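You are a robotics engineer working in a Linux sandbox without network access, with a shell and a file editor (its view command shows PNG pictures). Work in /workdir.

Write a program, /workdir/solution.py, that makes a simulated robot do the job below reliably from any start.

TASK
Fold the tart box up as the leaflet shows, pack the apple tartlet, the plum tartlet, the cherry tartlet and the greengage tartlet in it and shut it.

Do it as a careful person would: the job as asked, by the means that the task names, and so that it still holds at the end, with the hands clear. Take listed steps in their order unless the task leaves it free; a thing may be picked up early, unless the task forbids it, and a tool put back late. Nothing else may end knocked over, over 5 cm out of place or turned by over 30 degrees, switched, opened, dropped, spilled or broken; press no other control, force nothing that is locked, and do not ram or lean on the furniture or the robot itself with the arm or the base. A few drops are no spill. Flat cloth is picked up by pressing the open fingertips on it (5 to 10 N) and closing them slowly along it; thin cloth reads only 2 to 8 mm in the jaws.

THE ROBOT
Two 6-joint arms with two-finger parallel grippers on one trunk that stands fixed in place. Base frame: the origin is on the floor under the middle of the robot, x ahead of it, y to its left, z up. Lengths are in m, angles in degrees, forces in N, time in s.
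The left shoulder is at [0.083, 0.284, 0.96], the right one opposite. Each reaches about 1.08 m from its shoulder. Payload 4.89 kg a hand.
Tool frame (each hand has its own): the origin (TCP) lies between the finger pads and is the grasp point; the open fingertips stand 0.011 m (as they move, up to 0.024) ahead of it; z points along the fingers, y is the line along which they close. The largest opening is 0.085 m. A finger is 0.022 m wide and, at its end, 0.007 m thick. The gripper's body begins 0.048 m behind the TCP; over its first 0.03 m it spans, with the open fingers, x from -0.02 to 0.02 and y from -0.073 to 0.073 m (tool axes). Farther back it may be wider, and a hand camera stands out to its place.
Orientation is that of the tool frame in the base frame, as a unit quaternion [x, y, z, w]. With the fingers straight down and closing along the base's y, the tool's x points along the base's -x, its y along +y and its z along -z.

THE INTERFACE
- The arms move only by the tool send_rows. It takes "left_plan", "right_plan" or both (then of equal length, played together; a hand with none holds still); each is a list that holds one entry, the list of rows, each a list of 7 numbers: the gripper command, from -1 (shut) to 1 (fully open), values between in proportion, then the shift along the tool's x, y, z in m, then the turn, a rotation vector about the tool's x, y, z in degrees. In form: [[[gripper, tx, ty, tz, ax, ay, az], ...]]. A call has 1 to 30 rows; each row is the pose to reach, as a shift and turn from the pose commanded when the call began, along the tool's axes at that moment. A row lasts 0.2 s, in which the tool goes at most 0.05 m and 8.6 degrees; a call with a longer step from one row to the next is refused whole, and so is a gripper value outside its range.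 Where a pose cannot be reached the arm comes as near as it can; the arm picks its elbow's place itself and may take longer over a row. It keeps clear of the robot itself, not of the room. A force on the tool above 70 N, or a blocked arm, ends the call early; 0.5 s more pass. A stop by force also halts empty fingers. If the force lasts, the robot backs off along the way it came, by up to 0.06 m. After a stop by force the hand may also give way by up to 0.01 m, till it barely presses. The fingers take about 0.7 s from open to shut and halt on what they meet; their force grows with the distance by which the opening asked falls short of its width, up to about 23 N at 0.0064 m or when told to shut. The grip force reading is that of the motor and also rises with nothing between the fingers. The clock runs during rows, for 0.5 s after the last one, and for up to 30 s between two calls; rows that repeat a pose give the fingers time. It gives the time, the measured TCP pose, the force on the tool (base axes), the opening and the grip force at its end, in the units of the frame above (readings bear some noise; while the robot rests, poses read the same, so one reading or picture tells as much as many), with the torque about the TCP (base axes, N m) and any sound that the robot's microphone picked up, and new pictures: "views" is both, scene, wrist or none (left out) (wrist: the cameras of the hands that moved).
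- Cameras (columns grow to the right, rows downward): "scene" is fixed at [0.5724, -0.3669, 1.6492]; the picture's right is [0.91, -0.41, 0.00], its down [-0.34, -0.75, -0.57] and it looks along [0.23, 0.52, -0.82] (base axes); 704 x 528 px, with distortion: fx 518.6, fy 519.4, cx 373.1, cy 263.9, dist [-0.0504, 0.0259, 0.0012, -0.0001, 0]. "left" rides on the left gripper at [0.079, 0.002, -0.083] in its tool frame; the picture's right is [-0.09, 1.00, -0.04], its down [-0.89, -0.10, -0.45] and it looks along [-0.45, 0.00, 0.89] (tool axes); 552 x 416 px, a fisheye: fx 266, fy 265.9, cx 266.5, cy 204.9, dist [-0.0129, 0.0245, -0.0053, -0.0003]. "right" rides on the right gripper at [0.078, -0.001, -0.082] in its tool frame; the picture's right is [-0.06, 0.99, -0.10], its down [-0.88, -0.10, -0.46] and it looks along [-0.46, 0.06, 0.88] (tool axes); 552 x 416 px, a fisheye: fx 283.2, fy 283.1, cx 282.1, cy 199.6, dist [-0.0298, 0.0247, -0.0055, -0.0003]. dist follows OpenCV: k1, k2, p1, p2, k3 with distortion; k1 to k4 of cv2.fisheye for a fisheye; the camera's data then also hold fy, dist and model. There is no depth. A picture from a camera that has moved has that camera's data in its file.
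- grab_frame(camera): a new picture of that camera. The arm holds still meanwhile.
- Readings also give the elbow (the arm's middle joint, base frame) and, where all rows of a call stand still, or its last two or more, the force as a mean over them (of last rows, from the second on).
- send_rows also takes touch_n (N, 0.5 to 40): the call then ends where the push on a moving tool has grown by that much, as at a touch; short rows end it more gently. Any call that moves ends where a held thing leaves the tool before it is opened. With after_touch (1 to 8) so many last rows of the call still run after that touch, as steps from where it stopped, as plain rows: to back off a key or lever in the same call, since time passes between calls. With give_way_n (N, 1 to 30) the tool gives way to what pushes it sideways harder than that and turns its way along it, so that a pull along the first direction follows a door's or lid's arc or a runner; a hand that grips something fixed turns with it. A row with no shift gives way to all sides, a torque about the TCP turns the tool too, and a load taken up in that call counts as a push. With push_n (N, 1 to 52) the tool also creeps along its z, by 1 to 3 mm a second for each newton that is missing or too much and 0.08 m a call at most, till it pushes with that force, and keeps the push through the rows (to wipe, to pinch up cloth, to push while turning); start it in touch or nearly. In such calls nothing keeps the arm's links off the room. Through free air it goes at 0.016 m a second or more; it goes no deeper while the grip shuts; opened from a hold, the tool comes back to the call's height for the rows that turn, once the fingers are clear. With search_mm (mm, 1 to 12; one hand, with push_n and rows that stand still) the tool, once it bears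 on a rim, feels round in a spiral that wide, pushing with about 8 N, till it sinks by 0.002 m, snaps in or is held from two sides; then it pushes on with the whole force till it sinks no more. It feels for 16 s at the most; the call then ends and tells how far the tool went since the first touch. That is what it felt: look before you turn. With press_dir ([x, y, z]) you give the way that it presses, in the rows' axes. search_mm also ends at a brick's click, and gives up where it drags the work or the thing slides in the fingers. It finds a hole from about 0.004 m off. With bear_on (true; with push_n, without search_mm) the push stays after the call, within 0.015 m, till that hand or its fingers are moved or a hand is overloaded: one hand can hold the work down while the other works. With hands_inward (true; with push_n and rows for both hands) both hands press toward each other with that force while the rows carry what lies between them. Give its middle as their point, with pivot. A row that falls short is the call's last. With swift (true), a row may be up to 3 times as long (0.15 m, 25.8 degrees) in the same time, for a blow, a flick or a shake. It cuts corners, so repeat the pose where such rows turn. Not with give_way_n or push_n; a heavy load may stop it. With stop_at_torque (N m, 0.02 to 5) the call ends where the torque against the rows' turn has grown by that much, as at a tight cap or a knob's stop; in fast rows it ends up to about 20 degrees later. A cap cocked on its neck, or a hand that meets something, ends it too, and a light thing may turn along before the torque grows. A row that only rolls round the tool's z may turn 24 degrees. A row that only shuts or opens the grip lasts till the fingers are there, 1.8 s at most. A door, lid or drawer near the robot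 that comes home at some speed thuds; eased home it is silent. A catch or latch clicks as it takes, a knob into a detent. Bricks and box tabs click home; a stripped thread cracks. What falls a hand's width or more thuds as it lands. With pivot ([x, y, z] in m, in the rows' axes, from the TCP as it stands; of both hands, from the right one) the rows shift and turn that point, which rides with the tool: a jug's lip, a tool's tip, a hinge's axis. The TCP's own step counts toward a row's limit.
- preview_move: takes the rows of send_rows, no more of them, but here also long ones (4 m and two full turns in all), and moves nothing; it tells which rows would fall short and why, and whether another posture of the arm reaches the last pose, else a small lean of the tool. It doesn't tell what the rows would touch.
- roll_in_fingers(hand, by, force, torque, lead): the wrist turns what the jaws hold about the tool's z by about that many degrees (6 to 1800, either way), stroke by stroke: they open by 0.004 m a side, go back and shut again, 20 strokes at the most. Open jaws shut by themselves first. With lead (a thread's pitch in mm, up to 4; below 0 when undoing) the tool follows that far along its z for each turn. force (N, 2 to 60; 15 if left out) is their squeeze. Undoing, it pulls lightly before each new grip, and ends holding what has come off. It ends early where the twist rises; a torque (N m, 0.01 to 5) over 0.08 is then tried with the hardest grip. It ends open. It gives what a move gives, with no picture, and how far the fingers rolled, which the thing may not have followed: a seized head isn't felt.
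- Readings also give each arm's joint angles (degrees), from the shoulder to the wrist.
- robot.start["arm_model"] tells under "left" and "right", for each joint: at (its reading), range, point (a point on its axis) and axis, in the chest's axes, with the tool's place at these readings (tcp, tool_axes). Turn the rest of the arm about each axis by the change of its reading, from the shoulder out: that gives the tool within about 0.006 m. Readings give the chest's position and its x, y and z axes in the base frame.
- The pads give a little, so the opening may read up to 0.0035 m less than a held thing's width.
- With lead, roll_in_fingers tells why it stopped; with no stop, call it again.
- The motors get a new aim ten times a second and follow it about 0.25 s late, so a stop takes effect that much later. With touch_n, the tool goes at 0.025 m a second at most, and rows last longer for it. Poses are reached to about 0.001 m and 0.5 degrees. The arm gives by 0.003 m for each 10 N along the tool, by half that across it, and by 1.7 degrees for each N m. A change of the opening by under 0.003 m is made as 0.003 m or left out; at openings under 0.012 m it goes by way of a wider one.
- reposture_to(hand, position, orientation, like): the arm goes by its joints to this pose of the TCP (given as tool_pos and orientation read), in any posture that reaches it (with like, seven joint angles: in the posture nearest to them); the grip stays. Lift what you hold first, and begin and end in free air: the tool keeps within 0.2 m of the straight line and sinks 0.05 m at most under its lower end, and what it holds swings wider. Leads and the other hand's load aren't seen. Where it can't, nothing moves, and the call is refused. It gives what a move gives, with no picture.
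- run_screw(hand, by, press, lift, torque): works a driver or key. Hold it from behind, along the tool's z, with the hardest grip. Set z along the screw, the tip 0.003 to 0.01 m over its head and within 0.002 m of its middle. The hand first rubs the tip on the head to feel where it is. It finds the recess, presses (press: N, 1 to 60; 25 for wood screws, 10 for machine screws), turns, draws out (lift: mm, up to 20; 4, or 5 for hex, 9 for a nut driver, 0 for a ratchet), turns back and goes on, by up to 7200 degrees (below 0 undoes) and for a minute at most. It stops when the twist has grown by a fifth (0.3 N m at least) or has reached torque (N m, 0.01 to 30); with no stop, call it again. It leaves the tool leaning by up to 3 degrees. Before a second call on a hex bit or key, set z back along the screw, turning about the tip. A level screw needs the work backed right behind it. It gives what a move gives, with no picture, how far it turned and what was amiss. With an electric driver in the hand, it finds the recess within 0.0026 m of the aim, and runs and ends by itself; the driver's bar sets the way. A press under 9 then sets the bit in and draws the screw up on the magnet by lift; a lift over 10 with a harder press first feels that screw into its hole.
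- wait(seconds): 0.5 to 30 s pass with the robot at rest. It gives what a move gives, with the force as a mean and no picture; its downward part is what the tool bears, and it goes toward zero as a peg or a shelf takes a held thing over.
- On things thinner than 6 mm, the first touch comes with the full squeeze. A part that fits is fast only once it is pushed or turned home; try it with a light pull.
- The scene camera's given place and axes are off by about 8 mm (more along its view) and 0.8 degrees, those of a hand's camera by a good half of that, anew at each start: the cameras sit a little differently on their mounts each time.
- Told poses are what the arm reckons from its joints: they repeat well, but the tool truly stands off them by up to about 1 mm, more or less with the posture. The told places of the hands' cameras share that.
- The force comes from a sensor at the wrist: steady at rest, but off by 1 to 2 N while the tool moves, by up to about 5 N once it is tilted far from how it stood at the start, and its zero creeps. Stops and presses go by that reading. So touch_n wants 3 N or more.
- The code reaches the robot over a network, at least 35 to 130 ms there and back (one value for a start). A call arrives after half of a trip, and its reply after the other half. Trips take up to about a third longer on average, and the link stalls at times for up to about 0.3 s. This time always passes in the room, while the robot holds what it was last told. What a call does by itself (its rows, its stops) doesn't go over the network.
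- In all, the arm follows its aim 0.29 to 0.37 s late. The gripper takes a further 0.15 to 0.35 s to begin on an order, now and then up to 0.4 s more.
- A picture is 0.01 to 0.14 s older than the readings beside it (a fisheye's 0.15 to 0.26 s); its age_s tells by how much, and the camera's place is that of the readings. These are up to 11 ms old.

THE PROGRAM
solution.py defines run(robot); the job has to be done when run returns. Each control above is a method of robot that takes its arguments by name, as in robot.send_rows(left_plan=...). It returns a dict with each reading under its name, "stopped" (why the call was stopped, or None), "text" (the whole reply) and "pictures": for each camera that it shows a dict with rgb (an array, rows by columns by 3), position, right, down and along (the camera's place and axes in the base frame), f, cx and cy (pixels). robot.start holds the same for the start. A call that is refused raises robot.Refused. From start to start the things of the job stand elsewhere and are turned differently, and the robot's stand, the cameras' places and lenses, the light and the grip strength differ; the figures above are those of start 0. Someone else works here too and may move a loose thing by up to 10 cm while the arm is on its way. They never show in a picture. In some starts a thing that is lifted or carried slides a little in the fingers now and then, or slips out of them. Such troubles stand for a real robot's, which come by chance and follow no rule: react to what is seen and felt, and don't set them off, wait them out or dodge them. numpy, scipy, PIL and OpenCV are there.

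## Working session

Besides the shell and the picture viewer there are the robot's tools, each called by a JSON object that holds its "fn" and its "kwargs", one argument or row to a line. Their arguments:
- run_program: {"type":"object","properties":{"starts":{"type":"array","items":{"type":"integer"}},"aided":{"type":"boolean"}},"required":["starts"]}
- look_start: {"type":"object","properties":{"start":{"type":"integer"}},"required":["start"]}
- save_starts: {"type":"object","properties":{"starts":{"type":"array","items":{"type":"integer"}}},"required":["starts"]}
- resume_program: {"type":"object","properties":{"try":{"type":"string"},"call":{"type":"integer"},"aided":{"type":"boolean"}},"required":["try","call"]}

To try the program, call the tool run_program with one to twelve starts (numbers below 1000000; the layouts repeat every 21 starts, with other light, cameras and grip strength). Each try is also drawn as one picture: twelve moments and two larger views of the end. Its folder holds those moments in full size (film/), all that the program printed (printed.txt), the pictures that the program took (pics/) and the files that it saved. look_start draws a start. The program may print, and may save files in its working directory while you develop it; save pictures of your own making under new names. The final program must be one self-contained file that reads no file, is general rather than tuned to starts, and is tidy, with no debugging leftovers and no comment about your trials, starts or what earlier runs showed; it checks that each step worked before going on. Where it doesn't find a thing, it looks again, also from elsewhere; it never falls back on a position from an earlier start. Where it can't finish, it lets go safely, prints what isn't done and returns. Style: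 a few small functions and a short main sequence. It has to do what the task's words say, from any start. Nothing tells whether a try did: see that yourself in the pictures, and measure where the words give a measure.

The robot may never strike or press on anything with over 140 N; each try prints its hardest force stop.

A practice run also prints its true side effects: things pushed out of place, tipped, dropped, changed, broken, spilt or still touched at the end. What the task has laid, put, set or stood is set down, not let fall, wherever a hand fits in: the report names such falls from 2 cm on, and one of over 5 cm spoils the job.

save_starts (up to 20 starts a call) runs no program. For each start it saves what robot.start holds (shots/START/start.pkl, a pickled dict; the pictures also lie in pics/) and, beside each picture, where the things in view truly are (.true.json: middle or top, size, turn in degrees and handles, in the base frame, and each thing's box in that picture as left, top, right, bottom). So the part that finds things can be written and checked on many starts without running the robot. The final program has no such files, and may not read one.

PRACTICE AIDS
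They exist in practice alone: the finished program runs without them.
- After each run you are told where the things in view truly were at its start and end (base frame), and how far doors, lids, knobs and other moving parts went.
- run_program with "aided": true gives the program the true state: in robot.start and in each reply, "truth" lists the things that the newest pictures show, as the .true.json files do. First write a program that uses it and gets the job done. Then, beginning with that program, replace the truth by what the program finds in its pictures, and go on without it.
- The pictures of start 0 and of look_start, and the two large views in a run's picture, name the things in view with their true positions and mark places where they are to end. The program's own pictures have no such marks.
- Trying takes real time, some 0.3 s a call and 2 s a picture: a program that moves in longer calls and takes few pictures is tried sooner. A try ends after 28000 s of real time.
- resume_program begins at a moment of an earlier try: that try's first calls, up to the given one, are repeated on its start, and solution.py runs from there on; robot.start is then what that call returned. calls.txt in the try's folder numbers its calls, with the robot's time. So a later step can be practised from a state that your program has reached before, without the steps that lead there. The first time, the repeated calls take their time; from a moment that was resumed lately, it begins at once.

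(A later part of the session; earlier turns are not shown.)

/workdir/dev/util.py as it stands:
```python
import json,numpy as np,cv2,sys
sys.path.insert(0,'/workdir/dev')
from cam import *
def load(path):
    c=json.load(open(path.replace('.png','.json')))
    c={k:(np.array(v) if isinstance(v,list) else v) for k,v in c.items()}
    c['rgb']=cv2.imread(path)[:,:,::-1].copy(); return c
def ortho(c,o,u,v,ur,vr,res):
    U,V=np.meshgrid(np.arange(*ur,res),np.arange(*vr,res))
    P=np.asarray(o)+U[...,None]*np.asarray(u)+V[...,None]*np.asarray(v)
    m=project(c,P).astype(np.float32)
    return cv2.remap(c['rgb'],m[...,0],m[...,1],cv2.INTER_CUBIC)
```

View /workdir/pics/a.png

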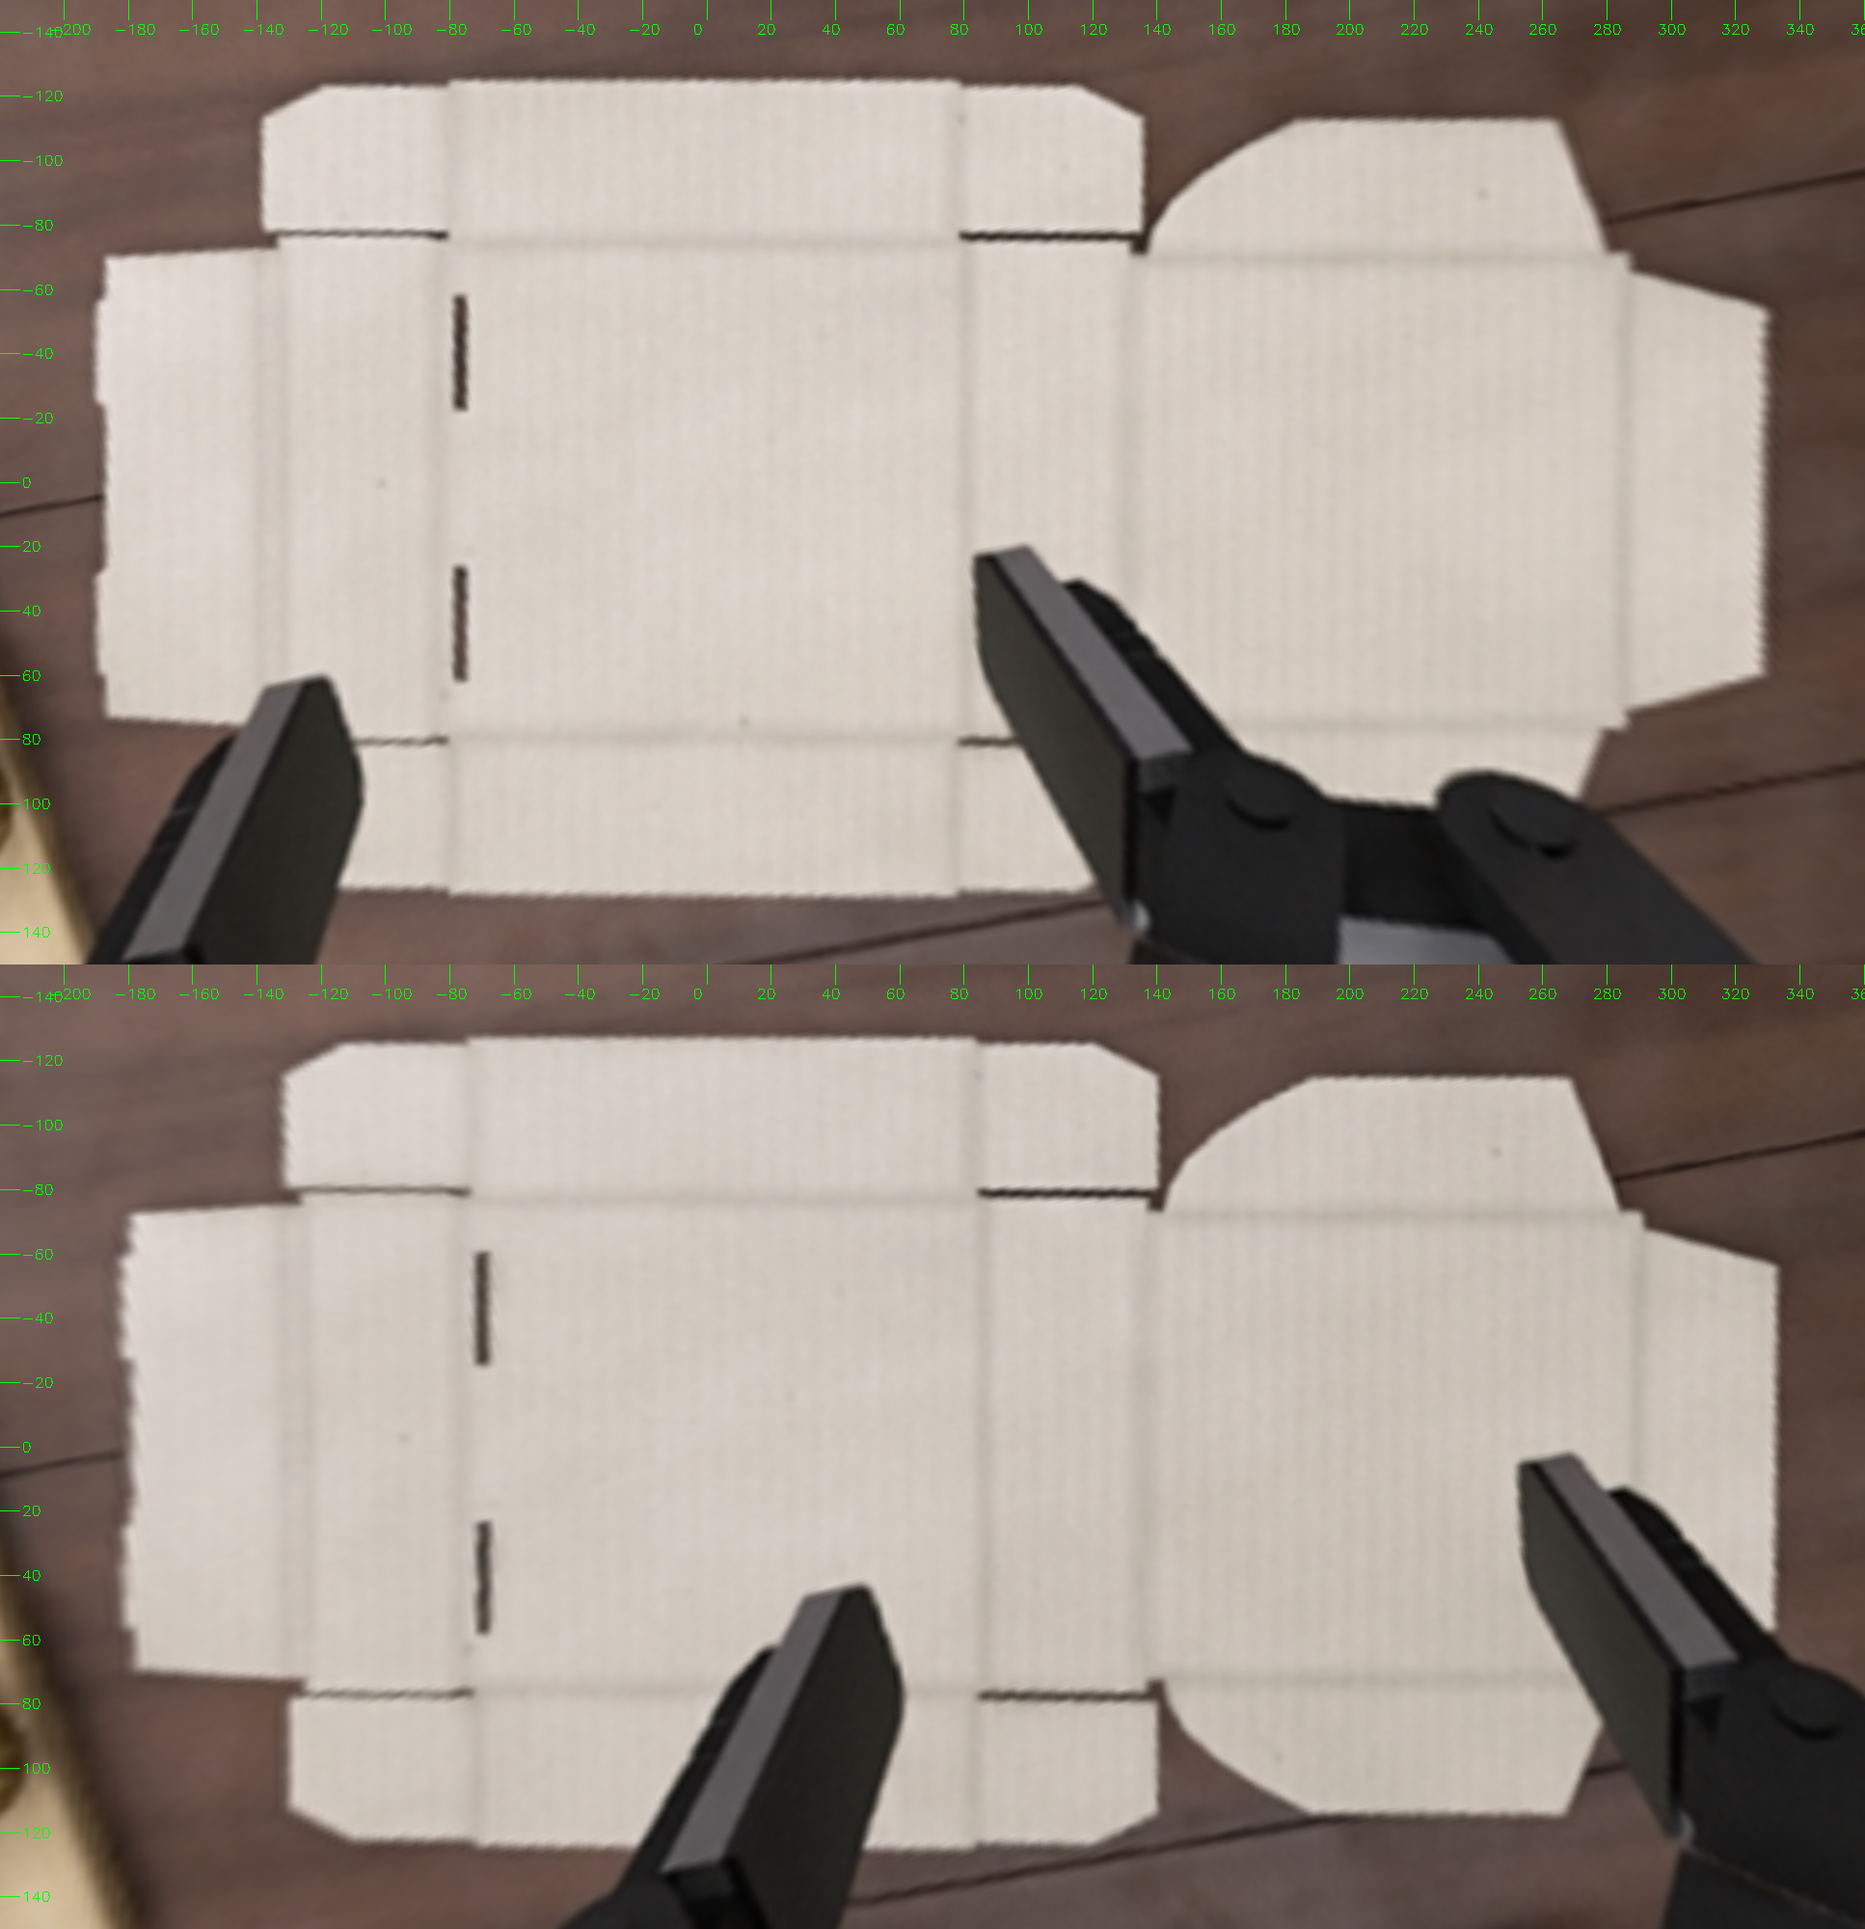

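```bash
cd /workdir; cat > dev/lib0.py <<'E'
import numpy as np, cv2, pickle, re
from scipy.spatial.transform import Rotation as Rot
np.set_printoptions(precision=4,suppress=True,linewidth=200)
DOWN=np.diag([-1.,1,-1])
X,Y,Z=np.eye(3)
L,Rr='left','right'
def rot(axis,deg):
    a=np.asarray(axis,float); return Rot.from_rotvec(a/np.linalg.norm(a)*np.radians(deg)).as_matrix()
def flat(deg): return np.array([np.cos(np.radians(deg)),np.sin(np.radians(deg)),0])
def ori(cam,lean=0,to=0):
    """camera toward azimuth cam; wrist leaning by lean toward azimuth to"""
    return rot(flat(to+90),lean)@rot(Z,cam-180)@DOWN
def tipz(w): return .024-.055*(1-np.sqrt(1-((w/2-.006)/.056)**2))
class Arms:
    def __init__(s,robot):
        s.r=robot; s.last=robot.start; s.p={}; s.R={}; s.g={}; s.T={}
        for h in(L,Rr):
            s.sync(h); s.g[h]=s.last[h+'_opening']
            if s.g[h]<.002: s.g[h]=0
        s.truth()
    def truth(s):
        s.new={t['name'].replace('tart box ',''):t for t in s.last.get('truth',[])} if not isinstance(s.last.get('truth'),dict) else {t['name'].replace('tart box ',''):t for t in s.last['truth']['things']}
        s.T.update(s.new)
    def meas(s,h): return np.array(s.last[h+'_tool_pos']),Rot.from_quat(s.last[h+'_orientation']).as_matrix()
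    def sync(s,h): s.p[h],s.R[h]=s.meas(h)
    def F(s,h): return np.array(s.last[h+'_wrist_force'])
    def tip(s,h): return s.p[h]+s.R[h][:,2]*tipz(s.g[h])
    def mtip(s,h):
        p,R=s.meas(h); return p+R[:,2]*tipz(s.g[h])
    def play(s,plans,step=.045,hold=0,**kw):
        """plans: hand -> list of (tip,R,g), equal lengths"""
        cur={h:(s.tip(h),s.R[h],s.g[h]) for h in plans}; out={h:[] for h in plans}
        for k in range(len(next(iter(plans.values())))):
            n=1; seg={}
            for h in plans:
                p0,R0,g0=cur[h]; w=tuple(plans[h][k])+(None,None); p,R,g=[c if v is None else v for v,c in zip(w[:3],cur[h])]
                p=np.array(p,float); rv=Rot.from_matrix(R0.T@R).as_rotvec(); seg[h]=(p0,R0,p,rv,g); cur[h]=(p,R,g)
                n=int(max(n,np.ceil((np.linalg.norm(p-p0)+abs(tipz(g)-tipz(g0)))/step-1e-6),np.ceil(np.degrees(np.linalg.norm(rv))/8)))
            for h,(p0,R0,p,rv,g) in seg.items():
                for t in np.arange(1,n+1)/n:
                    R=R0@Rot.from_rotvec(rv*t).as_matrix(); out[h].append((p0+(p-p0)*t-R[:,2]*tipz(g),R,g))
        for h in out: out[h]+=[out[h][-1]]*hold
        N=len(out[h])
        for i in range(0,N,30):
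            a={h+'_plan':[[[float(v) for v in(np.clip(g/.0425-1,-1,1),*(s.R[h].T@(p-s.p[h])),*Rot.from_matrix(s.R[h].T@R).as_rotvec(degrees=True))] for p,R,g in out[h][i:i+30]]] for h in out}
            k=dict(kw)
            if i+30<N: k.pop('views',None)
            s.last=s.r.send_rows(**a,**k); s.truth()
            for h in out: s.p[h],s.R[h],s.g[h]=out[h][i:i+30][-1]
            extra=[l for l in s.last['text'].split('\n') if not re.match(r'(t:|left_|right_|chest|left joints allow|right joints allow)',l)]
            if extra: print('   >',extra)
            if s.last['stopped'] or 'short by' in s.last['text']:
                for h in out: s.sync(h)
                break
        return s.last
    def go(s,h,p=None,R=None,g=None,**kw): return s.play({h:[(p,R,g)]},**kw)
    def path(s,h,W,**kw): return s.play({h:W},**kw)
    def rep(s,tag,h=None):
        o=f"{tag} t={s.last['t']}"
        for k in([h] if h else (L,Rr)): o+=f" | {k} cmd {s.tip(k)} meas {s.mtip(k)} F {s.F(k)} w {s.last[k+'_opening']}"
        print(o)
    def see(s,tag='',cams=('scene',)):
        N={}
        for c in cams:
            s.last={**s.last,**s.r.grab_frame(camera=c)}; s.truth(); N.update(s.new)
        b=N.get('tart box')
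        print(tag,'BOX',b and (b['centre'],b['yaw'],b['tilt']),{k:v['now'] for k,v in sorted(N.items()) if 'now' in v})
    def box(s):
        b=s.T['tart box']; P=[];Q=[]
        for n,q in {'right side':(.079,0),'left side':(-.079,0),'back wall':(0,.084),'front wall':(0,-.084),'lid':(0,.135),'lid flap':(0,.293),'inner wall':(0,-.142),'wall top':(0,-.135),'left lid wing':(-.0746,.2144),'right lid wing':(.0746,.2144)}.items():
            if n in s.new and abs(s.new[n]['pivot'][2]-b['centre'][2])<.0015: P.append(s.new[n]['pivot'][:2]);Q.append(q)
        P=np.array(P+[b['centre'][:2]])@[1,1j];Q=np.array(Q+[(0,0)])@[1,1j]
        r=np.sum((P-P.mean())*np.conj(Q-Q.mean())); r/=abs(r); o=P.mean()-r*Q.mean()
        return Box(np.array([o.real,o.imag,b['centre'][2]-.0015]),np.degrees(np.angle(r)))
class Box:
    def __init__(s,o,yaw): s.o=o; s.yaw=yaw; s.R=rot(Z,yaw)
    def __call__(s,x,y,z): return s.o+s.R@np.array([x,y,z])/1000
    def inv(s,p): return np.round(s.R.T@(p-s.o)*1000,1)
    def ori(s,cam,lean=0,to=0): return s.R@ori(cam,lean,to)
E
cat > dev/e2.py <<'E'
def run(robot):
    print(type(robot.start.get('truth')), len(robot.start['truth']))
    A=Arms(robot); B=A.box(); print(B.o,B.yaw,list(A.T))
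    # gripper shape
    A.play({Rr:[([.55,-.1,.95],ori(180),0)],L:[([.55,.2,.95],ori(180),.085)]})
    A.go(L,[.55,.07,1.0],ori(180,80,90),views='wrist',hold=2); A.rep('shape1'); print(A.meas(Rr))
    A.go(Rr,None,ori(270),hold=2); robot.grab_frame(camera='left'); print(A.meas(Rr))
    A.go(Rr,None,None,.06,hold=4); robot.grab_frame(camera='left'); print(A.meas(Rr))
    A.play({L:[(B(0,215,100),B.ori(180,0,90),.085)],Rr:[(B(0,-40,100),B.ori(180),.085)]})
    for g in(.085,.06,.03,0):
        A.go(Rr,B(0,-40,25),None,g,hold=4); A.go(Rr,B(0,-40,10))
        A.go(Rr,B(0,-40,-5),touch_n=3,step=.001); A.rep('touch',Rr); print(B.inv(A.mtip(Rr)))
        A.last=robot.wait(seconds=.5); A.rep('wait',Rr)
        A.go(Rr,B(0,-40,25),hold=2); A.rep('up',Rr)
    A.go(L,B(0,215,10)); A.go(L,B(0,215,-5),touch_n=10,step=.001); A.rep('hold',L); print(B.inv(A.mtip(L)))
    A.go(L,A.tip(L)-Z*.002,hold=2); A.rep('hold',L)
    sg=1
    y=-20
    A.go(Rr,B(sg*150,y,25)); A.go(Rr,B(sg*150,y,8));A.go(Rr,B(sg*150,y,-5),touch_n=3,step=.001); A.rep('table',Rr); print(B.inv(A.mtip(Rr)))
    z0=B.inv(A.mtip(Rr))[2]
    A.go(Rr,B(sg*150,y,z0+.7),hold=2); A.rep('free',Rr)
    for x in(143,142,141,140.5,140,139.5,139):
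        A.go(Rr,B(sg*x,y,z0+.7),hold=2); A.rep(f'x{x}',Rr)
        if abs(A.F(Rr)[0])>4: break
    r=x-11-79
    for a in(10,20,30,45,60):
        W=[(B(sg*(79+11+r*np.cos(t)),y,z0+.7+r*np.sin(t)),) for t in np.radians(np.linspace(a-(10 if a<40 else 15),a,4)[1:])]
        A.path(Rr,W,hold=2); A.rep(f'a{a}',Rr); A.see()
    A.go(Rr,A.tip(Rr)+B.R@[sg*.02,0,.02],hold=2); A.see('released')
    A.last=robot.wait(seconds=10); A.see('later')
E
cat dev/lib0.py dev/e2.py > solution.py
```

```text
(no output)
```

{"fn": "run_program", "kwargs": {
  "starts": [20],
  "aided": true
}}

```text
start 20: the program ran to its end; ended at 89 s after 55 calls; force stops 0; side effects: tart box lid is still touched; picture: runs/004_start20/film.png
truly, at the start (base frame, m): tart box middle [0.731, 0.065, 0.738], turned -4.0 degrees; apple tartlet middle [0.937, -0.122, 0.759], turned -64.0 degrees; tart box inside top [0.731, 0.067, 0.74], turned -4.0 degrees; plum tartlet middle [0.986, -0.196, 0.759], turned -150.0 degrees; cherry tartlet middle [0.833, -0.217, 0.759], turned 175.0 degrees; greengage tartlet middle [0.887, -0.286, 0.759], turned -118.0 degrees; tart box left back ear middle [0.634, 0.181, 0.738], turned to 0.0 degrees (shut 90.0, open 0.0); tart box left side middle [0.627, 0.072, 0.738], turned to -0.0 degrees (shut 90.0, open 0.0); tart box left lid wing middle [0.651, 0.289, 0.738], turned to 0.0 degrees (shut 90.0, open 0.0); tart box left front ear middle [0.619, -0.038, 0.738], turned to -0.0 degrees (shut 90.0, open 0.0); tart box back wall middle [0.738, 0.175, 0.738], turned to -0.0 degrees (shut 90.0, open 0.0); tart box lid middle [0.745, 0.279, 0.738], turned to 0.0 degrees (shut 90.0, open 0.0); tart box front wall middle [0.724, -0.044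, 0.738], turned to -0.0 degrees (shut 90.0, open 0.0); pastry board middle [0.908, -0.204, 0.743], turned 130.0 degrees; tart box inner wall middle [0.72, -0.102, 0.738], turned to 0.0 degrees (shut 90.0, open 0.0); tart box wall top middle [0.722, -0.073, 0.738], turned to -0.0 degrees (shut 90.0, open 0.0)
truly, at the end (base frame, m): tart box middle [0.731, 0.065, 0.739], turned -4.0 degrees; apple tartlet middle [0.937, -0.122, 0.759], turned -64.0 degrees; tart box inside top [0.731, 0.067, 0.74], turned -4.0 degrees; plum tartlet middle [0.986, -0.196, 0.759], turned -150.0 degrees; cherry tartlet middle [0.833, -0.217, 0.759], turned 175.0 degrees; greengage tartlet middle [0.887, -0.286, 0.759], turned -118.0 degrees; tart box lid middle [0.745, 0.279, 0.738], turned to 0.0 degrees (shut 90.0, open 0.0); tart box right lid wing middle [0.84, 0.276, 0.738], turned to 0.0 degrees (shut 90.0, open 0.0); tart box lid flap middle [0.752, 0.379, 0.738], turned to 0.0 degrees (shut 90.0, open 0.0); tart box right side middle [0.835, 0.058, 0.738], turned to -0.0 degrees (shut 90.0, open 0.0); tart box back wall middle [0.738, 0.175, 0.738], turned to -0.0 degrees (shut 90.0, open 0.0); tart box right front ear middle [0.828, -0.051, 0.738], turned to 0.0 degrees (shut 90.0, open 0.0); tart box left back ear middle [0.634, 0.181, 0.738], turned to -0.0 degrees (shut 90.0, open 0.0); tart box right back ear middle [0.843, 0.167, 0.738], turned to -0.0 degrees (shut 90.0, open 0.0); tart box front wall middle [0.724, -0.044, 0.738], turned to -0.0 degrees (shut 90.0, open 0.0); tart box wall top middle [0.722, -0.073, 0.738], turned to 0.0 degrees (shut 90.0, open 0.0)
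truly, parts that move: tart box left back ear turns from 90 (shut) to 0 (open) degrees: 0 at the start, 0 to 0 on the way, -0 at the end; tart box left side turns from 90 (shut) to 0 (open) degrees: -0 at the start, -0 to -0 on the way, -0 at the end; tart box left lid wing turns from 90 (shut) to 0 (open) degrees: 0 at the start, 0 to 0 on the way, 0 at the end; tart box left front ear turns from 90 (shut) to 0 (open) degrees: -0 at the start, -0 to -0 on the way, 0 at the end; tart box back wall turns from 90 (shut) to 0 (open) degrees: -0 at the start, -0 to -0 on the way, -0 at the end; tart box lid turns from 90 (shut) to 0 (open) degrees: 0 at the start, 0 to 0 on the way, 0 at the end; tart box front wall turns from 90 (shut) to 0 (open) degrees: -0 at the start, -0 to -0 on the way, -0 at the end; tart box inner wall turns from 90 (shut) to 0 (open) degrees: 0 at the start, 0 to 0 on the way, 0 at the end
x140 t=65.3 | right cmd [0.8694 0.0358 0.7462] meas [0.8703 0.0355 0.7459] F [-0.4  0.1 -0.1] w 0.0
x139.5 t=66.6 | right cmd [0.8689 0.0358 0.7462] meas [0.8695 0.0356 0.7459] F [0.2 0.5 0.4] w 0.0
x139 t=67.9 | right cmd [0.8684 0.0358 0.7462] meas [0.8695 0.0356 0.7459] F [0.4 0.3 0.3] w 0.0
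a10 t=69.5 | right cmd [0.8677 0.0359 0.7547] meas [0.8681 0.036  0.7546] F [-0.3  0.3  0.1] w 0.0
 BOX ([0.731, 0.065, 0.739], -4.0, 0) {'back wall': -0.0, 'front wall': 0.0, 'left back ear': -0.0, 'left lid wing': 0.0, 'lid': 0.0, 'lid flap': 0.0, 'right back ear': -0.0, 'right front ear': 0.0, 'right lid wing': 0.0, 'right side': -0.0}
a20 t=71.3 | right cmd [0.8655 0.036  0.763 ] meas [0.866  0.0355 0.763 ] F [ 0.   0.6 -0.2] w 0.0
 BOX ([0.731, 0.065, 0.739], -4.0, 0) {'back wall': -0.0, 'front wall': -0.0, 'left back ear': -0.0, 'left lid wing': 0.0, 'lid': 0.0, 'lid flap': 0.0, 'right back ear': -0.0, 'right front ear': 0.0, 'right lid wing': 0.0, 'right side': -0.0}
a30 t=73.0 | right cmd [0.8619 0.0363 0.7707] meas [0.8625 0.036  0.7707] F [ 0.3  0.6 -0.1] w 0.0
 BOX ([0.731, 0.065, 0.739], -4.0, 0) {'back wall': -0.0, 'front wall': 0.0, 'left back ear': -0.0, 'left lid wing': 0.0, 'lid': 0.0, 'lid flap': 0.0, 'right back ear': -0.0, 'right front ear': 0.0, 'right lid wing': 0.0, 'right side': -0.0}
a45 t=74.7 | right cmd [0.8541 0.0368 0.7808] meas [0.8546 0.0364 0.7806] F [ 0.3  0.3 -0.1] w 0.0
 BOX ([0.731, 0.065, 0.739], -4.0, 0) {'back wall': -0.0, 'front wall': -0.0, 'left back ear': -0.0, 'left lid wing': 0.0, 'lid': 0.0, 'lid flap': 0.0, 'right back ear': -0.0, 'right front ear': 0.0, 'right lid wing': 0.0, 'right side': -0.0}
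a60 t=76.5 | right cmd [0.844  0.0375 0.7886] meas [0.8444 0.0371 0.7884] F [0.4 0.5 0.2] w 0.0
 BOX ([0.731, 0.065, 0.739], -4.0, 0) {'back wall': -0.0, 'front wall': -0.0, 'left back ear': -0.0, 'left lid wing': 0.0, 'lid': 0.0, 'lid flap': 0.0, 'right back ear': -0.0, 'right front ear': 0.0, 'right lid wing': 0.0, 'right side': -0.0}
released BOX ([0.731, 0.065, 0.739], -4.0, 0) {'back wall': -0.0, 'front wall': -0.0, 'left back ear': -0.0, 'left lid wing': 0.0, 'lid': 0.0, 'lid flap': 0.0, 'right back ear': -0.0, 'right front ear': 0.0, 'right lid wing': 0.0, 'right side': -0.0}
later BOX ([0.731, 0.065, 0.739], -4.0, 0) {'back wall': -0.0, 'front wall': -0.0, 'left back ear': -0.0, 'left lid wing': 0.0, 'lid': 0.0, 'lid flap': 0.0, 'right back ear': -0.0, 'right front ear': 0.0, 'right lid wing': 0.0, 'right side': -0.0}
```

```bash
cd /workdir; d=$(ls -d runs/* | tail -1); echo $d; cut -c1-420 $d/printed.txt | head -60; ls $d/pics
```

```text
runs/004_start20
<class 'list'> 16
[0.7311 0.0651 0.7365] -3.8229562906801102 ['tart box', 'apple tartlet', 'inside', 'plum tartlet', 'cherry tartlet', 'greengage tartlet', 'left back ear', 'left side', 'left lid wing', 'left front ear', 'back wall', 'lid', 'front wall', 'pastry board', 'inner wall', 'wall top']
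shape1 t=6.5 | left cmd [0.55 0.07 1.  ] meas [0.5503 0.0702 0.9998] F [ 2.1 -2.7 -1.5] w 0.0852 | right cmd [ 0.55 -0.1   0.95] meas [ 0.5503 -0.1     0.95  ] F [ 0.2 -0.1  0.3] w 0.0
(array([ 0.5503, -0.1   ,  0.9737]), array([[-1.   ,  0.002,  0.002],
       [ 0.002,  1.   , -0.002],
       [-0.002, -0.002, -1.   ]]))
(array([ 0.5506, -0.1006,  0.9737]), array([[-0.0014, -1.    ,  0.    ],
       [-1.    ,  0.0014,  0.0028],
       [-0.0028,  0.    , -1.    ]]))
(array([ 0.5494, -0.1004,  0.9689]), array([[-0.0014, -1.    ,  0.    ],
       [-1.    ,  0.0014,  0.0028],
       [-0.0028,  0.    , -1.    ]]))
   > ["stopped in row 10 (right hand): the force on the tool changed by as much as was asked; the commanded pose now lies on the row's line, as far along as the tool got"]
touch t=21.1 | right cmd [0.7288 0.0251 0.7399] meas [0.7288 0.0251 0.7399] F [0.4 0.5 0.5] w 0.0852
[  0.4 -40.    3.4]
wait t=22.1 | right cmd [0.7288 0.0251 0.7399] meas [0.7288 0.0251 0.7399] F [0.2 0.3 0.6] w 0.0852
up t=23.4 | right cmd [0.7284 0.0252 0.7615] meas [0.7279 0.0251 0.7615] F [ 0.2  0.3 -0.2] w 0.0852
   > ["stopped in row 10 (right hand): the force on the tool changed by as much as was asked; the commanded pose now lies on the row's line, as far along as the tool got"]
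touch t=28.4 | right cmd [0.7281 0.0251 0.7398] meas [0.7281 0.0251 0.7398] F [0. 1. 1.] w 0.0604
[ -0.3 -40.1   3.3]
wait t=29.5 | right cmd [0.7281 0.0251 0.7398] meas [0.7281 0.0251 0.7398] F [-0.3  0.2  0.4] w 0.0604
up t=30.8 | right cmd [0.7284 0.0252 0.7615] meas [0.7278 0.0251 0.7619] F [-0.4  0.4  0. ] w 0.0604
   > ["stopped in row 10 (right hand): the force on the tool changed by as much as was asked; the commanded pose now lies on the row's line, as far along as the tool got"]
touch t=35.9 | right cmd [0.7281 0.0254 0.7401] meas [0.7281 0.0254 0.7401] F [0.6 0.3 0.5] w 0.0304
[ -0.3 -39.8   3.6]
wait t=36.9 | right cmd [0.7281 0.0254 0.7401] meas [0.7281 0.0254 0.7402] F [0.  0.4 0.6] w 0.0304
up t=38.2 | right cmd [0.7284 0.0252 0.7615] meas [0.7283 0.0253 0.7611] F [-0.2  0.1 -0.2] w 0.0304
   > ["stopped in row 10 (right hand): the force on the tool changed by as much as was asked; the commanded pose now lies on the row's line, as far along as the tool got"]
touch t=43.6 | right cmd [0.7282 0.0254 0.7403] meas [0.7282 0.0254 0.7403] F [0.2 0.2 1.2] w 0.0
[ -0.2 -39.8   3.8]
wait t=44.7 | right cmd [0.7282 0.0254 0.7403] meas [0.7282 0.0254 0.7403] F [0.  0.5 0.9] w 0.0
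up t=45.9 | right cmd [0.7284 0.0252 0.7615] meas [0.7288 0.0246 0.7611] F [ 0.   0.3 -0.3] w 0.0
   > ["stopped in row 14 (left hand): the force on the tool changed by as much as was asked; the commanded pose now lies on the row's line, as far along as the tool got"]
hold t=50.3 | left cmd [0.7452 0.2791 0.7396] meas [0.7452 0.2791 0.7396] F [0.5 0.1 1.2] w 0.0852
[ -0.2 214.5   3.1]
hold t=51.6 | left cmd [0.7452 0.2791 0.7376] meas [0.7452 0.2791 0.7395] F [-0.6  0.5  4.8] w 0.0852
   > ['right hand out of reach, approached as far as the arm can: row 4 (row 4: joint 3 at its end (1 is at the shoulder); short by 0.014 m and 0.0 degrees)']
   > ['right hand out of reach, approached as far as the arm can: row 1 (row 1: joint 3 at its end (1 is at the shoulder); short by 0.018 m and 0.0 degrees)']
   > ['right hand out of reach, approached as far as the arm can: row 15 (row 15: joint 3 at its end (1 is at the shoulder); short by 0.003 m and 0.0 degrees)']
table t=57.8 | right cmd [0.8704 0.0327 0.7455] meas [0.8704 0.0327 0.7455] F [-0.1  0.1  0.6] w 0.0
[141.2 -23.    9. ]
   > ['right hand out of reach, approached as far as the arm can: row 1 (row 1: joint 3 at its end (1 is at the shoulder); short by 0.008 m and 0.0 degrees)']
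free t=58.7 | right cmd [0.8712 0.0324 0.7454] meas [0.8712 0.0324 0.7454] F [0.  0.2 0.1] w 0.0
x143 t=60.1 | right cmd [0.8724 0.0356 0.7462] meas [0.8712 0.0352 0.7458] F [-0.2 -0.1  0.6] w 0.0
x142 t=61.5 | right cmd [0.8714 0.0356 0.7462] meas [0.8712 0.0352 0.7458] F [0.2 0.  0.4] w 0.0
x141 t=62.8 | right cmd [0.8704 0.0357 0.7462] meas [0.8703 0.0356 0.7461] F [-0.3  0.6  0. ] w 0.0
x140.5 t=64.1 | right cmd [0.8699 0.0357 0.7462] meas [0.8703 0.0355 0.7458] F [ 0.   0.3 -0.1] w 0.0
x140 t=65.3 | right cmd [0.8694 0.0358 0.7462] meas [0.8703 0.0355 0.7459] F [-0.4  0.1 -0.1] w 0.0
x139.5 t=66.6 | right cmd [0.8689 0.0358 0.7462] meas [0.8695 0.0356 0.7459] F [0.2 0.5 0.4] w 0.0
x139 t=67.9 | right cmd [0.8684 0.0358 0.7462] meas [0.8695 0.0356 0.7459] F [0.4 0.3 0.3] w 0.0
a10 t=69.5 | right cmd [0.8677 0.0359 0.7547] meas [0.8681 0.036  0.7546] F [-0.3  0.3  0.1] w 0.0
 BOX ([0.731, 0.065, 0.739], -4.0, 0) {'back wall': -0.0, 'front wall': 0.0, 'left back ear': -0.0, 'left lid wing': 0.0, 'lid': 0.0, 'lid flap': 0.0, 'right back ear': -0.0, 'right front ear': 0.0, 'right lid wing': 0.0, 'right side': -0.0}
a20 t=71.3 | right cmd [0.8655 0.036  0.763 ] meas [0.866  0.0355 0.763 ] F [ 0.   0.6 -0.2] w 0.0
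 BOX ([0.731, 0.065, 0.739], -4.0, 0) {'back wall': -0.0, 'front wall': -0.0, 'left back ear': -0.0, 'left lid wing': 0.0, 'lid': 0.0, 'lid flap': 0.0, 'right back ear': -0.0, 'right front ear': 0.0, 'right lid wing': 0.0, 'right side': -0.0}
a30 t=73.0 | right cmd [0.8619 0.0363 0.7707] meas [0.8625 0.036  0.7707] F [ 0.3  0.6 -0.1] w 0.0
 BOX ([0.731, 0.065, 0.739], -4.0, 0) {'back wall': -0.0, 'front wall': 0.0, 'left back ear': -0.0, 'left lid wing': 0.0, 'lid': 0.0, 'lid flap': 0.0, 'right back ear': -0.0, 'right front ear': 0.0, 'right lid wing': 0.0, 'right side': -0.0}
a45 t=74.7 | right cmd [0.8541 0.0368 0.7808] meas [0.8546 0.0364 0.7806] F [ 0.3  0.3 -0.1] w 0.0
 BOX ([0.731, 0.065, 0.739], -4.0, 0) {'back wall': -0.0, 'front wall': -0.0, 'left back ear': -0.0, 'left lid wing': 0.0, 'lid': 0.0, 'lid flap': 0.0, 'right back ear': -0.0, 'right front ear': 0.0, 'right lid wing': 0.0, 'right side': -0.0}
a60 t=76.5 | right cmd [0.844  0.0375 0.7886] meas [0.8444 0.0371 0.7884] F [0.4 0.5 0.2] w 0.0
 BOX ([0.731, 0.065, 0.739], -4.0, 0) {'back wall': -0.0, 'front wall': -0.0, 'left back ear': -0.0, 'left lid wing': 0.0, 'lid': 0.0, 'lid flap': 0.0, 'right back ear': -0.0, 'right front ear': 0.0, 'right lid wing': 0.0, 'right side': -0.0}
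000_left.json
000_left.png
000_right.json
000_right.png
000_scene.json
000_scene.png
002_left.json
002_left.png
005_left.json
005_left.png
008_left.json
008_left.png
055_scene.json
055_scene.png
057_scene.json
057_scene.png
059_scene.json
059_scene.png
061_scene.json
061_scene.png
063_scene.json
063_scene.png
065_scene.json
065_scene.png
068_scene.json
068_scene.png
```

```bash
cd /workdir; python3 -c "
import sys;sys.path.insert(0,'dev')
from util import *
o=[]
for k in ['002','005','008']:
    c=load(f'runs/004_start20/pics/{k}_left.png')
    im=ortho(c,[.55,-.1,.95],[1,0,0],[0,0,-1],(-.13,.13),(-.3,.02),.0004).copy()
    for a in np.arange(-.12,.13,.02):
        u=int((a+.13)/.0004); cv2.line(im,(u,0),(u,800),(0,160,0),1); cv2.putText(im,'%d'%round(a*1000),(u-15,790),0,.4,(0,255,0),1)
    for a in np.arange(-.28,.02,.02):
        u=int((a+.3)/.0004); cv2.line(im,(0,u),(650,u),(0,160,0),1); cv2.putText(im,'%d'%round(-a*1000),(2,u-2),0,.4,(0,255,0),1)
    o.append(im)
im=np.hstack(o); im=(255*(im/255)**.6).astype(np.uint8)
cv2.imwrite('pics/a.png',im[:,:,::-1])
"
```

```text
(no output)
```

View /workdir/pics/a.png

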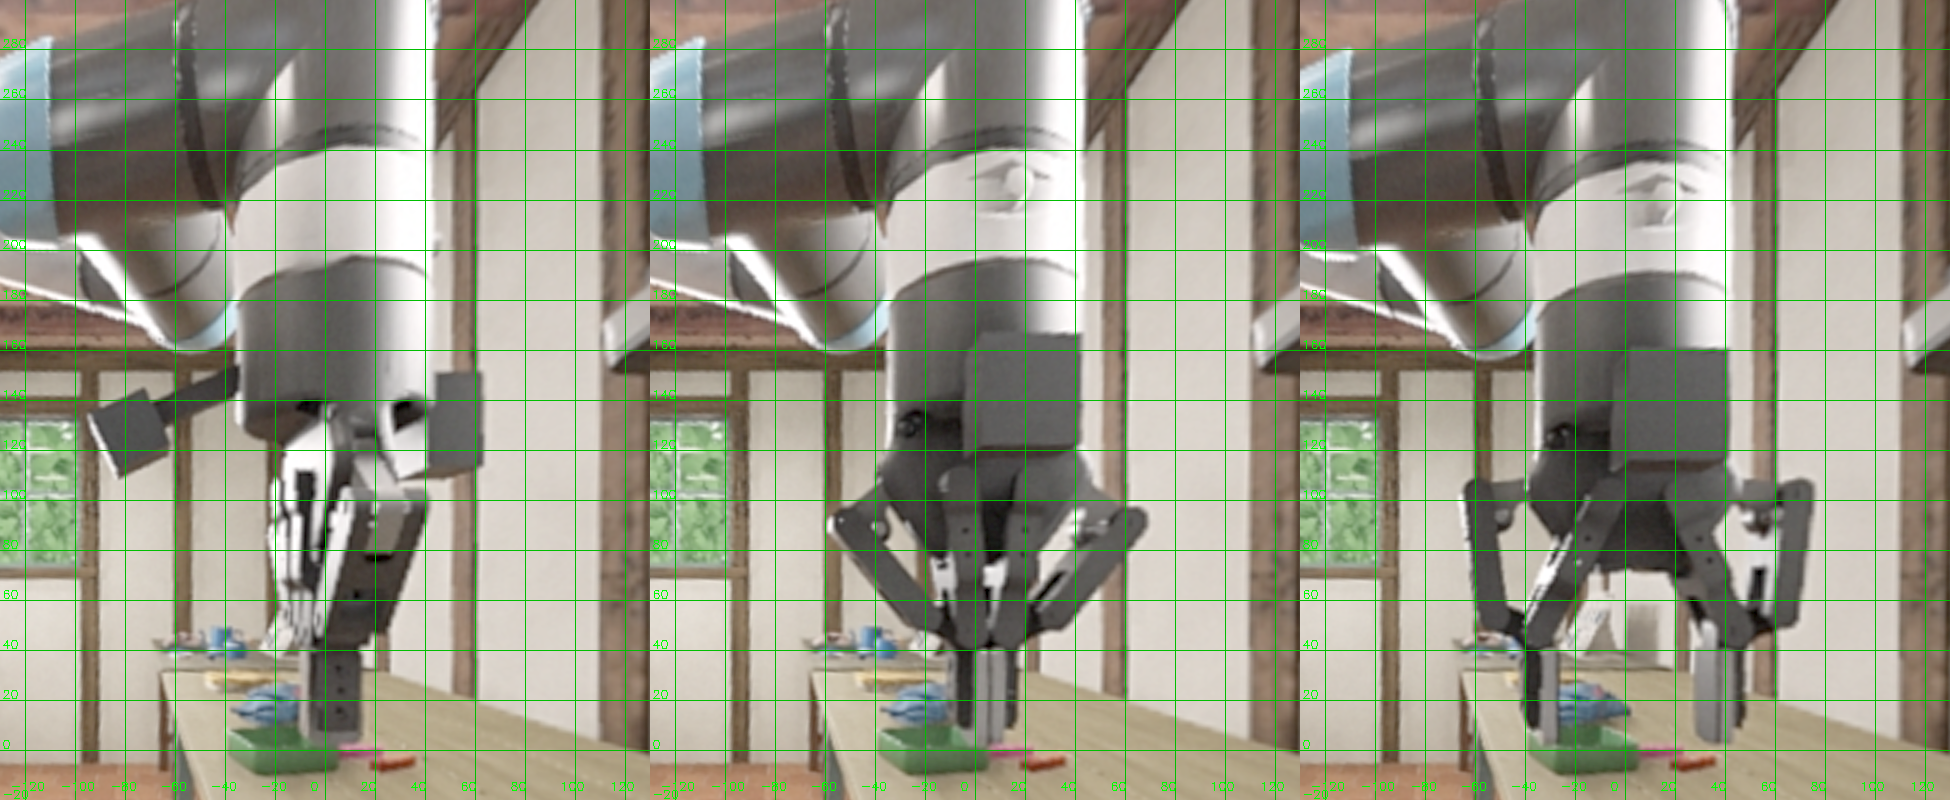

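```bash
cd /workdir; cat > dev/e3.py <<'E'
def run(robot):
    A=Arms(robot); B=A.box(); H,Wk=Rr,L
    A.play({H:[(B(0,-70,60),B.ori(270,15,-90),.085)],Wk:[(B(150,40,60),B.ori(0),0)]})
    A.go(H,B(0,-70,10)); A.go(H,B(0,-70,-4),step=.003,hold=2); A.rep('hold',H)
    sg=1
    y=40
    A.go(Wk,B(sg*150,y,8));A.go(Wk,B(sg*150,y,-5),touch_n=3,step=.001); A.rep('table',Wk); print(B.inv(A.mtip(Wk)))
    z0=B.inv(A.mtip(Wk))[2]
    A.go(Wk,B(sg*150,y,z0+.5),hold=2); A.rep('free',Wk)
    for x in(143,142,141,140.5,140,139.5,139):
        A.go(Wk,B(sg*x,y,z0+.5),hold=2); A.rep(f'x{x}',Wk)
        if abs(A.F(Wk)[0])>4: break
    r=x-11-79
    for a in(10,20,30,45,60):
        W=[(B(sg*(79+11+r*np.cos(t)),y,z0+.5+r*np.sin(t)),) for t in np.radians(np.linspace(a-(10 if a<40 else 15),a,4)[1:])]
        A.path(Wk,W,hold=2); A.rep(f'a{a}',Wk); A.see()
    A.go(Wk,A.tip(Wk)+B.R@[sg*.02,0,.02],hold=2); A.see('released')
    A.last=robot.wait(seconds=10); A.see('later')
E
cat dev/lib0.py dev/e3.py > solution.py; cat > dev/out.sh <<'E'
#!/bin/bash
cd /workdir; d=$(ls -d runs/* | tail -1); echo $d; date; sed -e 's/the force on the tool changed by as much.*/touch/' -e "s/'[a-z ]*': -\?0.0,\? \?//g" $d/printed.txt | cut -c1-400
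E
chmod +x dev/out.sh
python3 - <<'E'
s=open('/workdir/dev/lib0.py').read()
s=s.replace("if 'now' in v})","if 'now' in v and abs(v['now'])>.5})")
s=s.replace("if extra: print('   >',extra)","if extra: print('   >',[e[:150] for e in extra if 'as much as was asked' not in e])")
open('/workdir/dev/lib0.py','w').write(s)
E
cat dev/lib0.py dev/e3.py > solution.py
```

```text
(no output)
```

{"fn": "run_program", "kwargs": {
  "starts": [20],
  "aided": true
}}

```text
start 20: the program ran to its end; ended at 43 s after 27 calls; force stops 0; side effects: tart box is still touched; tart box front is still touched; picture: runs/005_start20/film.png
truly, at the start (base frame, m): tart box middle [0.731, 0.065, 0.738], turned -4.0 degrees; apple tartlet middle [0.937, -0.122, 0.759], turned -64.0 degrees; tart box inside top [0.731, 0.067, 0.74], turned -4.0 degrees; plum tartlet middle [0.986, -0.196, 0.759], turned -150.0 degrees; cherry tartlet middle [0.833, -0.217, 0.759], turned 175.0 degrees; greengage tartlet middle [0.887, -0.286, 0.759], turned -118.0 degrees; tart box left back ear middle [0.634, 0.181, 0.738], turned to 0.0 degrees (shut 90.0, open 0.0); tart box left side middle [0.627, 0.072, 0.738], turned to -0.0 degrees (shut 90.0, open 0.0); tart box left lid wing middle [0.651, 0.289, 0.738], turned to 0.0 degrees (shut 90.0, open 0.0); tart box left front ear middle [0.619, -0.038, 0.738], turned to -0.0 degrees (shut 90.0, open 0.0); tart box back wall middle [0.738, 0.175, 0.738], turned to -0.0 degrees (shut 90.0, open 0.0); tart box lid middle [0.745, 0.279, 0.738], turned to 0.0 degrees (shut 90.0, open 0.0); tart box front wall middle [0.724, -0.044, 0.738], turned to -0.0 degrees (shut 90.0, open 0.0); pastry board middle [0.908, -0.204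, 0.743], turned 130.0 degrees; tart box inner wall middle [0.72, -0.102, 0.738], turned to 0.0 degrees (shut 90.0, open 0.0); tart box wall top middle [0.722, -0.073, 0.738], turned to -0.0 degrees (shut 90.0, open 0.0)
truly, at the end (base frame, m): tart box middle [0.729, 0.065, 0.739], turned -3.0 degrees; apple tartlet middle [0.937, -0.122, 0.759], turned -64.0 degrees; tart box inside top [0.729, 0.067, 0.74], turned -3.0 degrees; cherry tartlet middle [0.833, -0.217, 0.759], turned 175.0 degrees; greengage tartlet middle [0.887, -0.286, 0.759], turned -118.0 degrees; tart box front wall middle [0.724, -0.044, 0.739], turned to 0.8 degrees (shut 90.0, open 0.0); tart box wall top middle [0.722, -0.073, 0.739], turned to -0.0 degrees (shut 90.0, open 0.0); tart box inner wall middle [0.721, -0.102, 0.74], turned to -0.0 degrees (shut 90.0, open 0.0); tart box right side middle [0.834, 0.06, 0.739], turned to 1.1 degrees (shut 90.0, open 0.0); tart box right front ear middle [0.828, -0.05, 0.739], turned to 0.6 degrees (shut 90.0, open 0.0); tart box left front ear middle [0.619, -0.039, 0.739], turned to 0.8 degrees (shut 90.0, open 0.0); tart box right back ear middle [0.839, 0.169, 0.739], turned to -0.0 degrees (shut 90.0, open 0.0); tart box left side middle [0.625, 0.07, 0.739], turned to 0.0 degrees (shut 90.0, open 0.0); tart box back wall middle [0.735, 0.175, 0.739], turned to -0.1 degrees (shut 90.0, open 0.0); tart box right lid wing middle [0.834, 0.278, 0.738], turned to 0.0 degrees (shut 90.0, open 0.0); tart box left back ear middle [0.63, 0.18, 0.739], turned to -0.0 degrees (shut 90.0, open 0.0)
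truly, parts that move: tart box left back ear turns from 90 (shut) to 0 (open) degrees: 0 at the start, 0 to 0 on the way, -0 at the end; tart box left side turns from 90 (shut) to 0 (open) degrees: -0 at the start, -0 to -0 on the way, 0 at the end; tart box left lid wing turns from 90 (shut) to 0 (open) degrees: 0 at the start, 0 to 0 on the way, 0 at the end; tart box left front ear turns from 90 (shut) to 0 (open) degrees: -0 at the start, -0 to 0.8 on the way, 0.8 at the end; tart box back wall turns from 90 (shut) to 0 (open) degrees: -0 at the start, -0.1 to -0 on the way, -0.1 at the end; tart box lid turns from 90 (shut) to 0 (open) degrees: 0 at the start, 0 to 0 on the way, 0 at the end; tart box front wall turns from 90 (shut) to 0 (open) degrees: -0 at the start, -0 to 0.8 on the way, 0.8 at the end; tart box inner wall turns from 90 (shut) to 0 (open) degrees: 0 at the start, 0 to 0 on the way, -0 at the end
arm can: row 22 (row 22: joint 6 at its end (1 is at the shoulder); short by 0.013 m and 6.0 degrees)']
hold t=8.2 | right cmd [ 0.7264 -0.0048  0.7325] meas [ 0.7282 -0.0052  0.7416] F [-1.1 -0.6 17.1] w 0.086
   > []
table t=12.3 | left cmd [0.8831 0.0949 0.7366] meas [0.8831 0.0949 0.7366] F [0.1 0.6 0.4] w 0.0
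[149.7  39.9   0.1]
free t=13.5 | left cmd [0.8834 0.095  0.7371] meas [0.8839 0.0951 0.7366] F [0.1 0.5 0.1] w 0.0
x143 t=14.8 | left cmd [0.8764 0.0954 0.7371] meas [0.8764 0.0956 0.7367] F [ 0.   0.6 -0.5] w 0.0
x142 t=16.1 | left cmd [0.8754 0.0955 0.7371] meas [0.8764 0.0956 0.7367] F [ 0.2  0.1 -0.5] w 0.0
x141 t=17.3 | left cmd [0.8744 0.0956 0.7371] meas [0.8753 0.0955 0.7369] F [ 0.4  0.2 -0.7] w 0.0
x140.5 t=18.6 | left cmd [0.8739 0.0956 0.7371] meas [0.8744 0.0962 0.737 ] F [ 1.  -0.2 -0.5] w 0.0
x140 t=19.9 | left cmd [0.8734 0.0956 0.7371] meas [0.8743 0.0962 0.737 ] F [ 1.2 -0.4 -0.2] w 0.0
x139.5 t=21.2 | left cmd [0.8729 0.0957 0.7371] meas [0.8735 0.0965 0.7372] F [ 2.4  1.2 -0.8] w 0.0
x139 t=22.4 | left cmd [0.8724 0.0957 0.7371] meas [0.873  0.0966 0.737 ] F [ 2.8  1.1 -0.9] w 0.0
a10 t=24.1 | left cmd [0.8717 0.0958 0.7456] meas [0.8717 0.0961 0.745 ] F [-0.1  0.1 -0.7] w 0.0
 BOX ([0.729, 0.065, 0.739], -3.0, 0) {'front wall': 0.8, 'left front ear': 0.8, 'right front ear': 0.6, 'right side': 1.1}
a20 t=25.8 | left cmd [0.8695 0.0959 0.7539] meas [0.8694 0.0966 0.7533] F [-0.2  0.5 -0.2] w 0.0
 BOX ([0.729, 0.065, 0.739], -3.0, 0) {'front wall': 0.8, 'left front ear': 0.8, 'right front ear': 0.6, 'right side': 1.1}
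a30 t=27.6 | left cmd [0.8659 0.0961 0.7616] meas [0.8661 0.0971 0.7609] F [-0.1  0.2 -0.7] w 0.0
 BOX ([0.729, 0.065, 0.739], -3.0, 0) {'front wall': 0.8, 'left front ear': 0.8, 'right front ear': 0.6, 'right side': 1.1}
a45 t=29.3 | left cmd [0.8581 0.0967 0.7717] meas [0.8581 0.0973 0.7712] F [ 0.2  0.4 -0.4] w 0.0
 BOX ([0.729, 0.065, 0.739], -3.0, 0) {'front wall': 0.8, 'left front ear': 0.8, 'right front ear': 0.6, 'right side': 1.1}
a60 t=31.0 | left cmd [0.848  0.0973 0.7795] meas [0.8483 0.098  0.7785] F [ 0.3  0.1 -0.1] w 0.0
 BOX ([0.729, 0.065, 0.739], -3.0, 0) {'front wall': 0.8, 'left front ear': 0.8, 'right front ear': 0.6, 'right side': 1.1}
released BOX ([0.729, 0.065, 0.739], -3.0, 0) {'front wall': 0.8, 'left front ear': 0.8, 'right front ear': 0.6, 'right side': 1.1}
later BOX ([0.729, 0.065, 0.739], -3.0, 0) {'front wall': 0.8, 'left front ear': 0.8, 'right front ear': 0.6, 'right side': 1.1}
```

```bash
cd /workdir; python3 -c "
import sys;sys.path.insert(0,'dev')
from util import *
import pickle
o=[]
res=.0032
for s in range(21):
    k=s+21 if s in(11,14,0) else s
    d=pickle.load(open(f'shots/{k}/start.pkl','rb'))
    im=ortho(d['pictures']['scene'],[0,0,.74],[0,-1,0],[-1,0,0],(-.9,.6),(-1.3,-.4),res).copy()
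    px=lambda x,y:(int((-y+.9)/res),int((1.3-x)/res))
    for x in(.6,.8,1.0): cv2.line(im,px(x,1),px(x,-1),(0,200,0),1)
    for y in(-.4,-.2,0,.2,.4,.6): cv2.line(im,px(0,y),px(2,y),(0,200,0) if y else (255,255,0),1)
    for y in(.42,-.42): cv2.circle(im,px(.06,y),int(.927/res),(0,255,255),1)
    cv2.putText(im,str(s),(5,25),0,.9,(255,0,0),2)
    o.append(im)
o+=[o[0]*0]*3
im=np.vstack([np.hstack(o[i:i+4]) for i in range(0,24,4)])
cv2.imwrite('pics/a.png',im[:,:,::-1])
"
```

```text
(no output)
```

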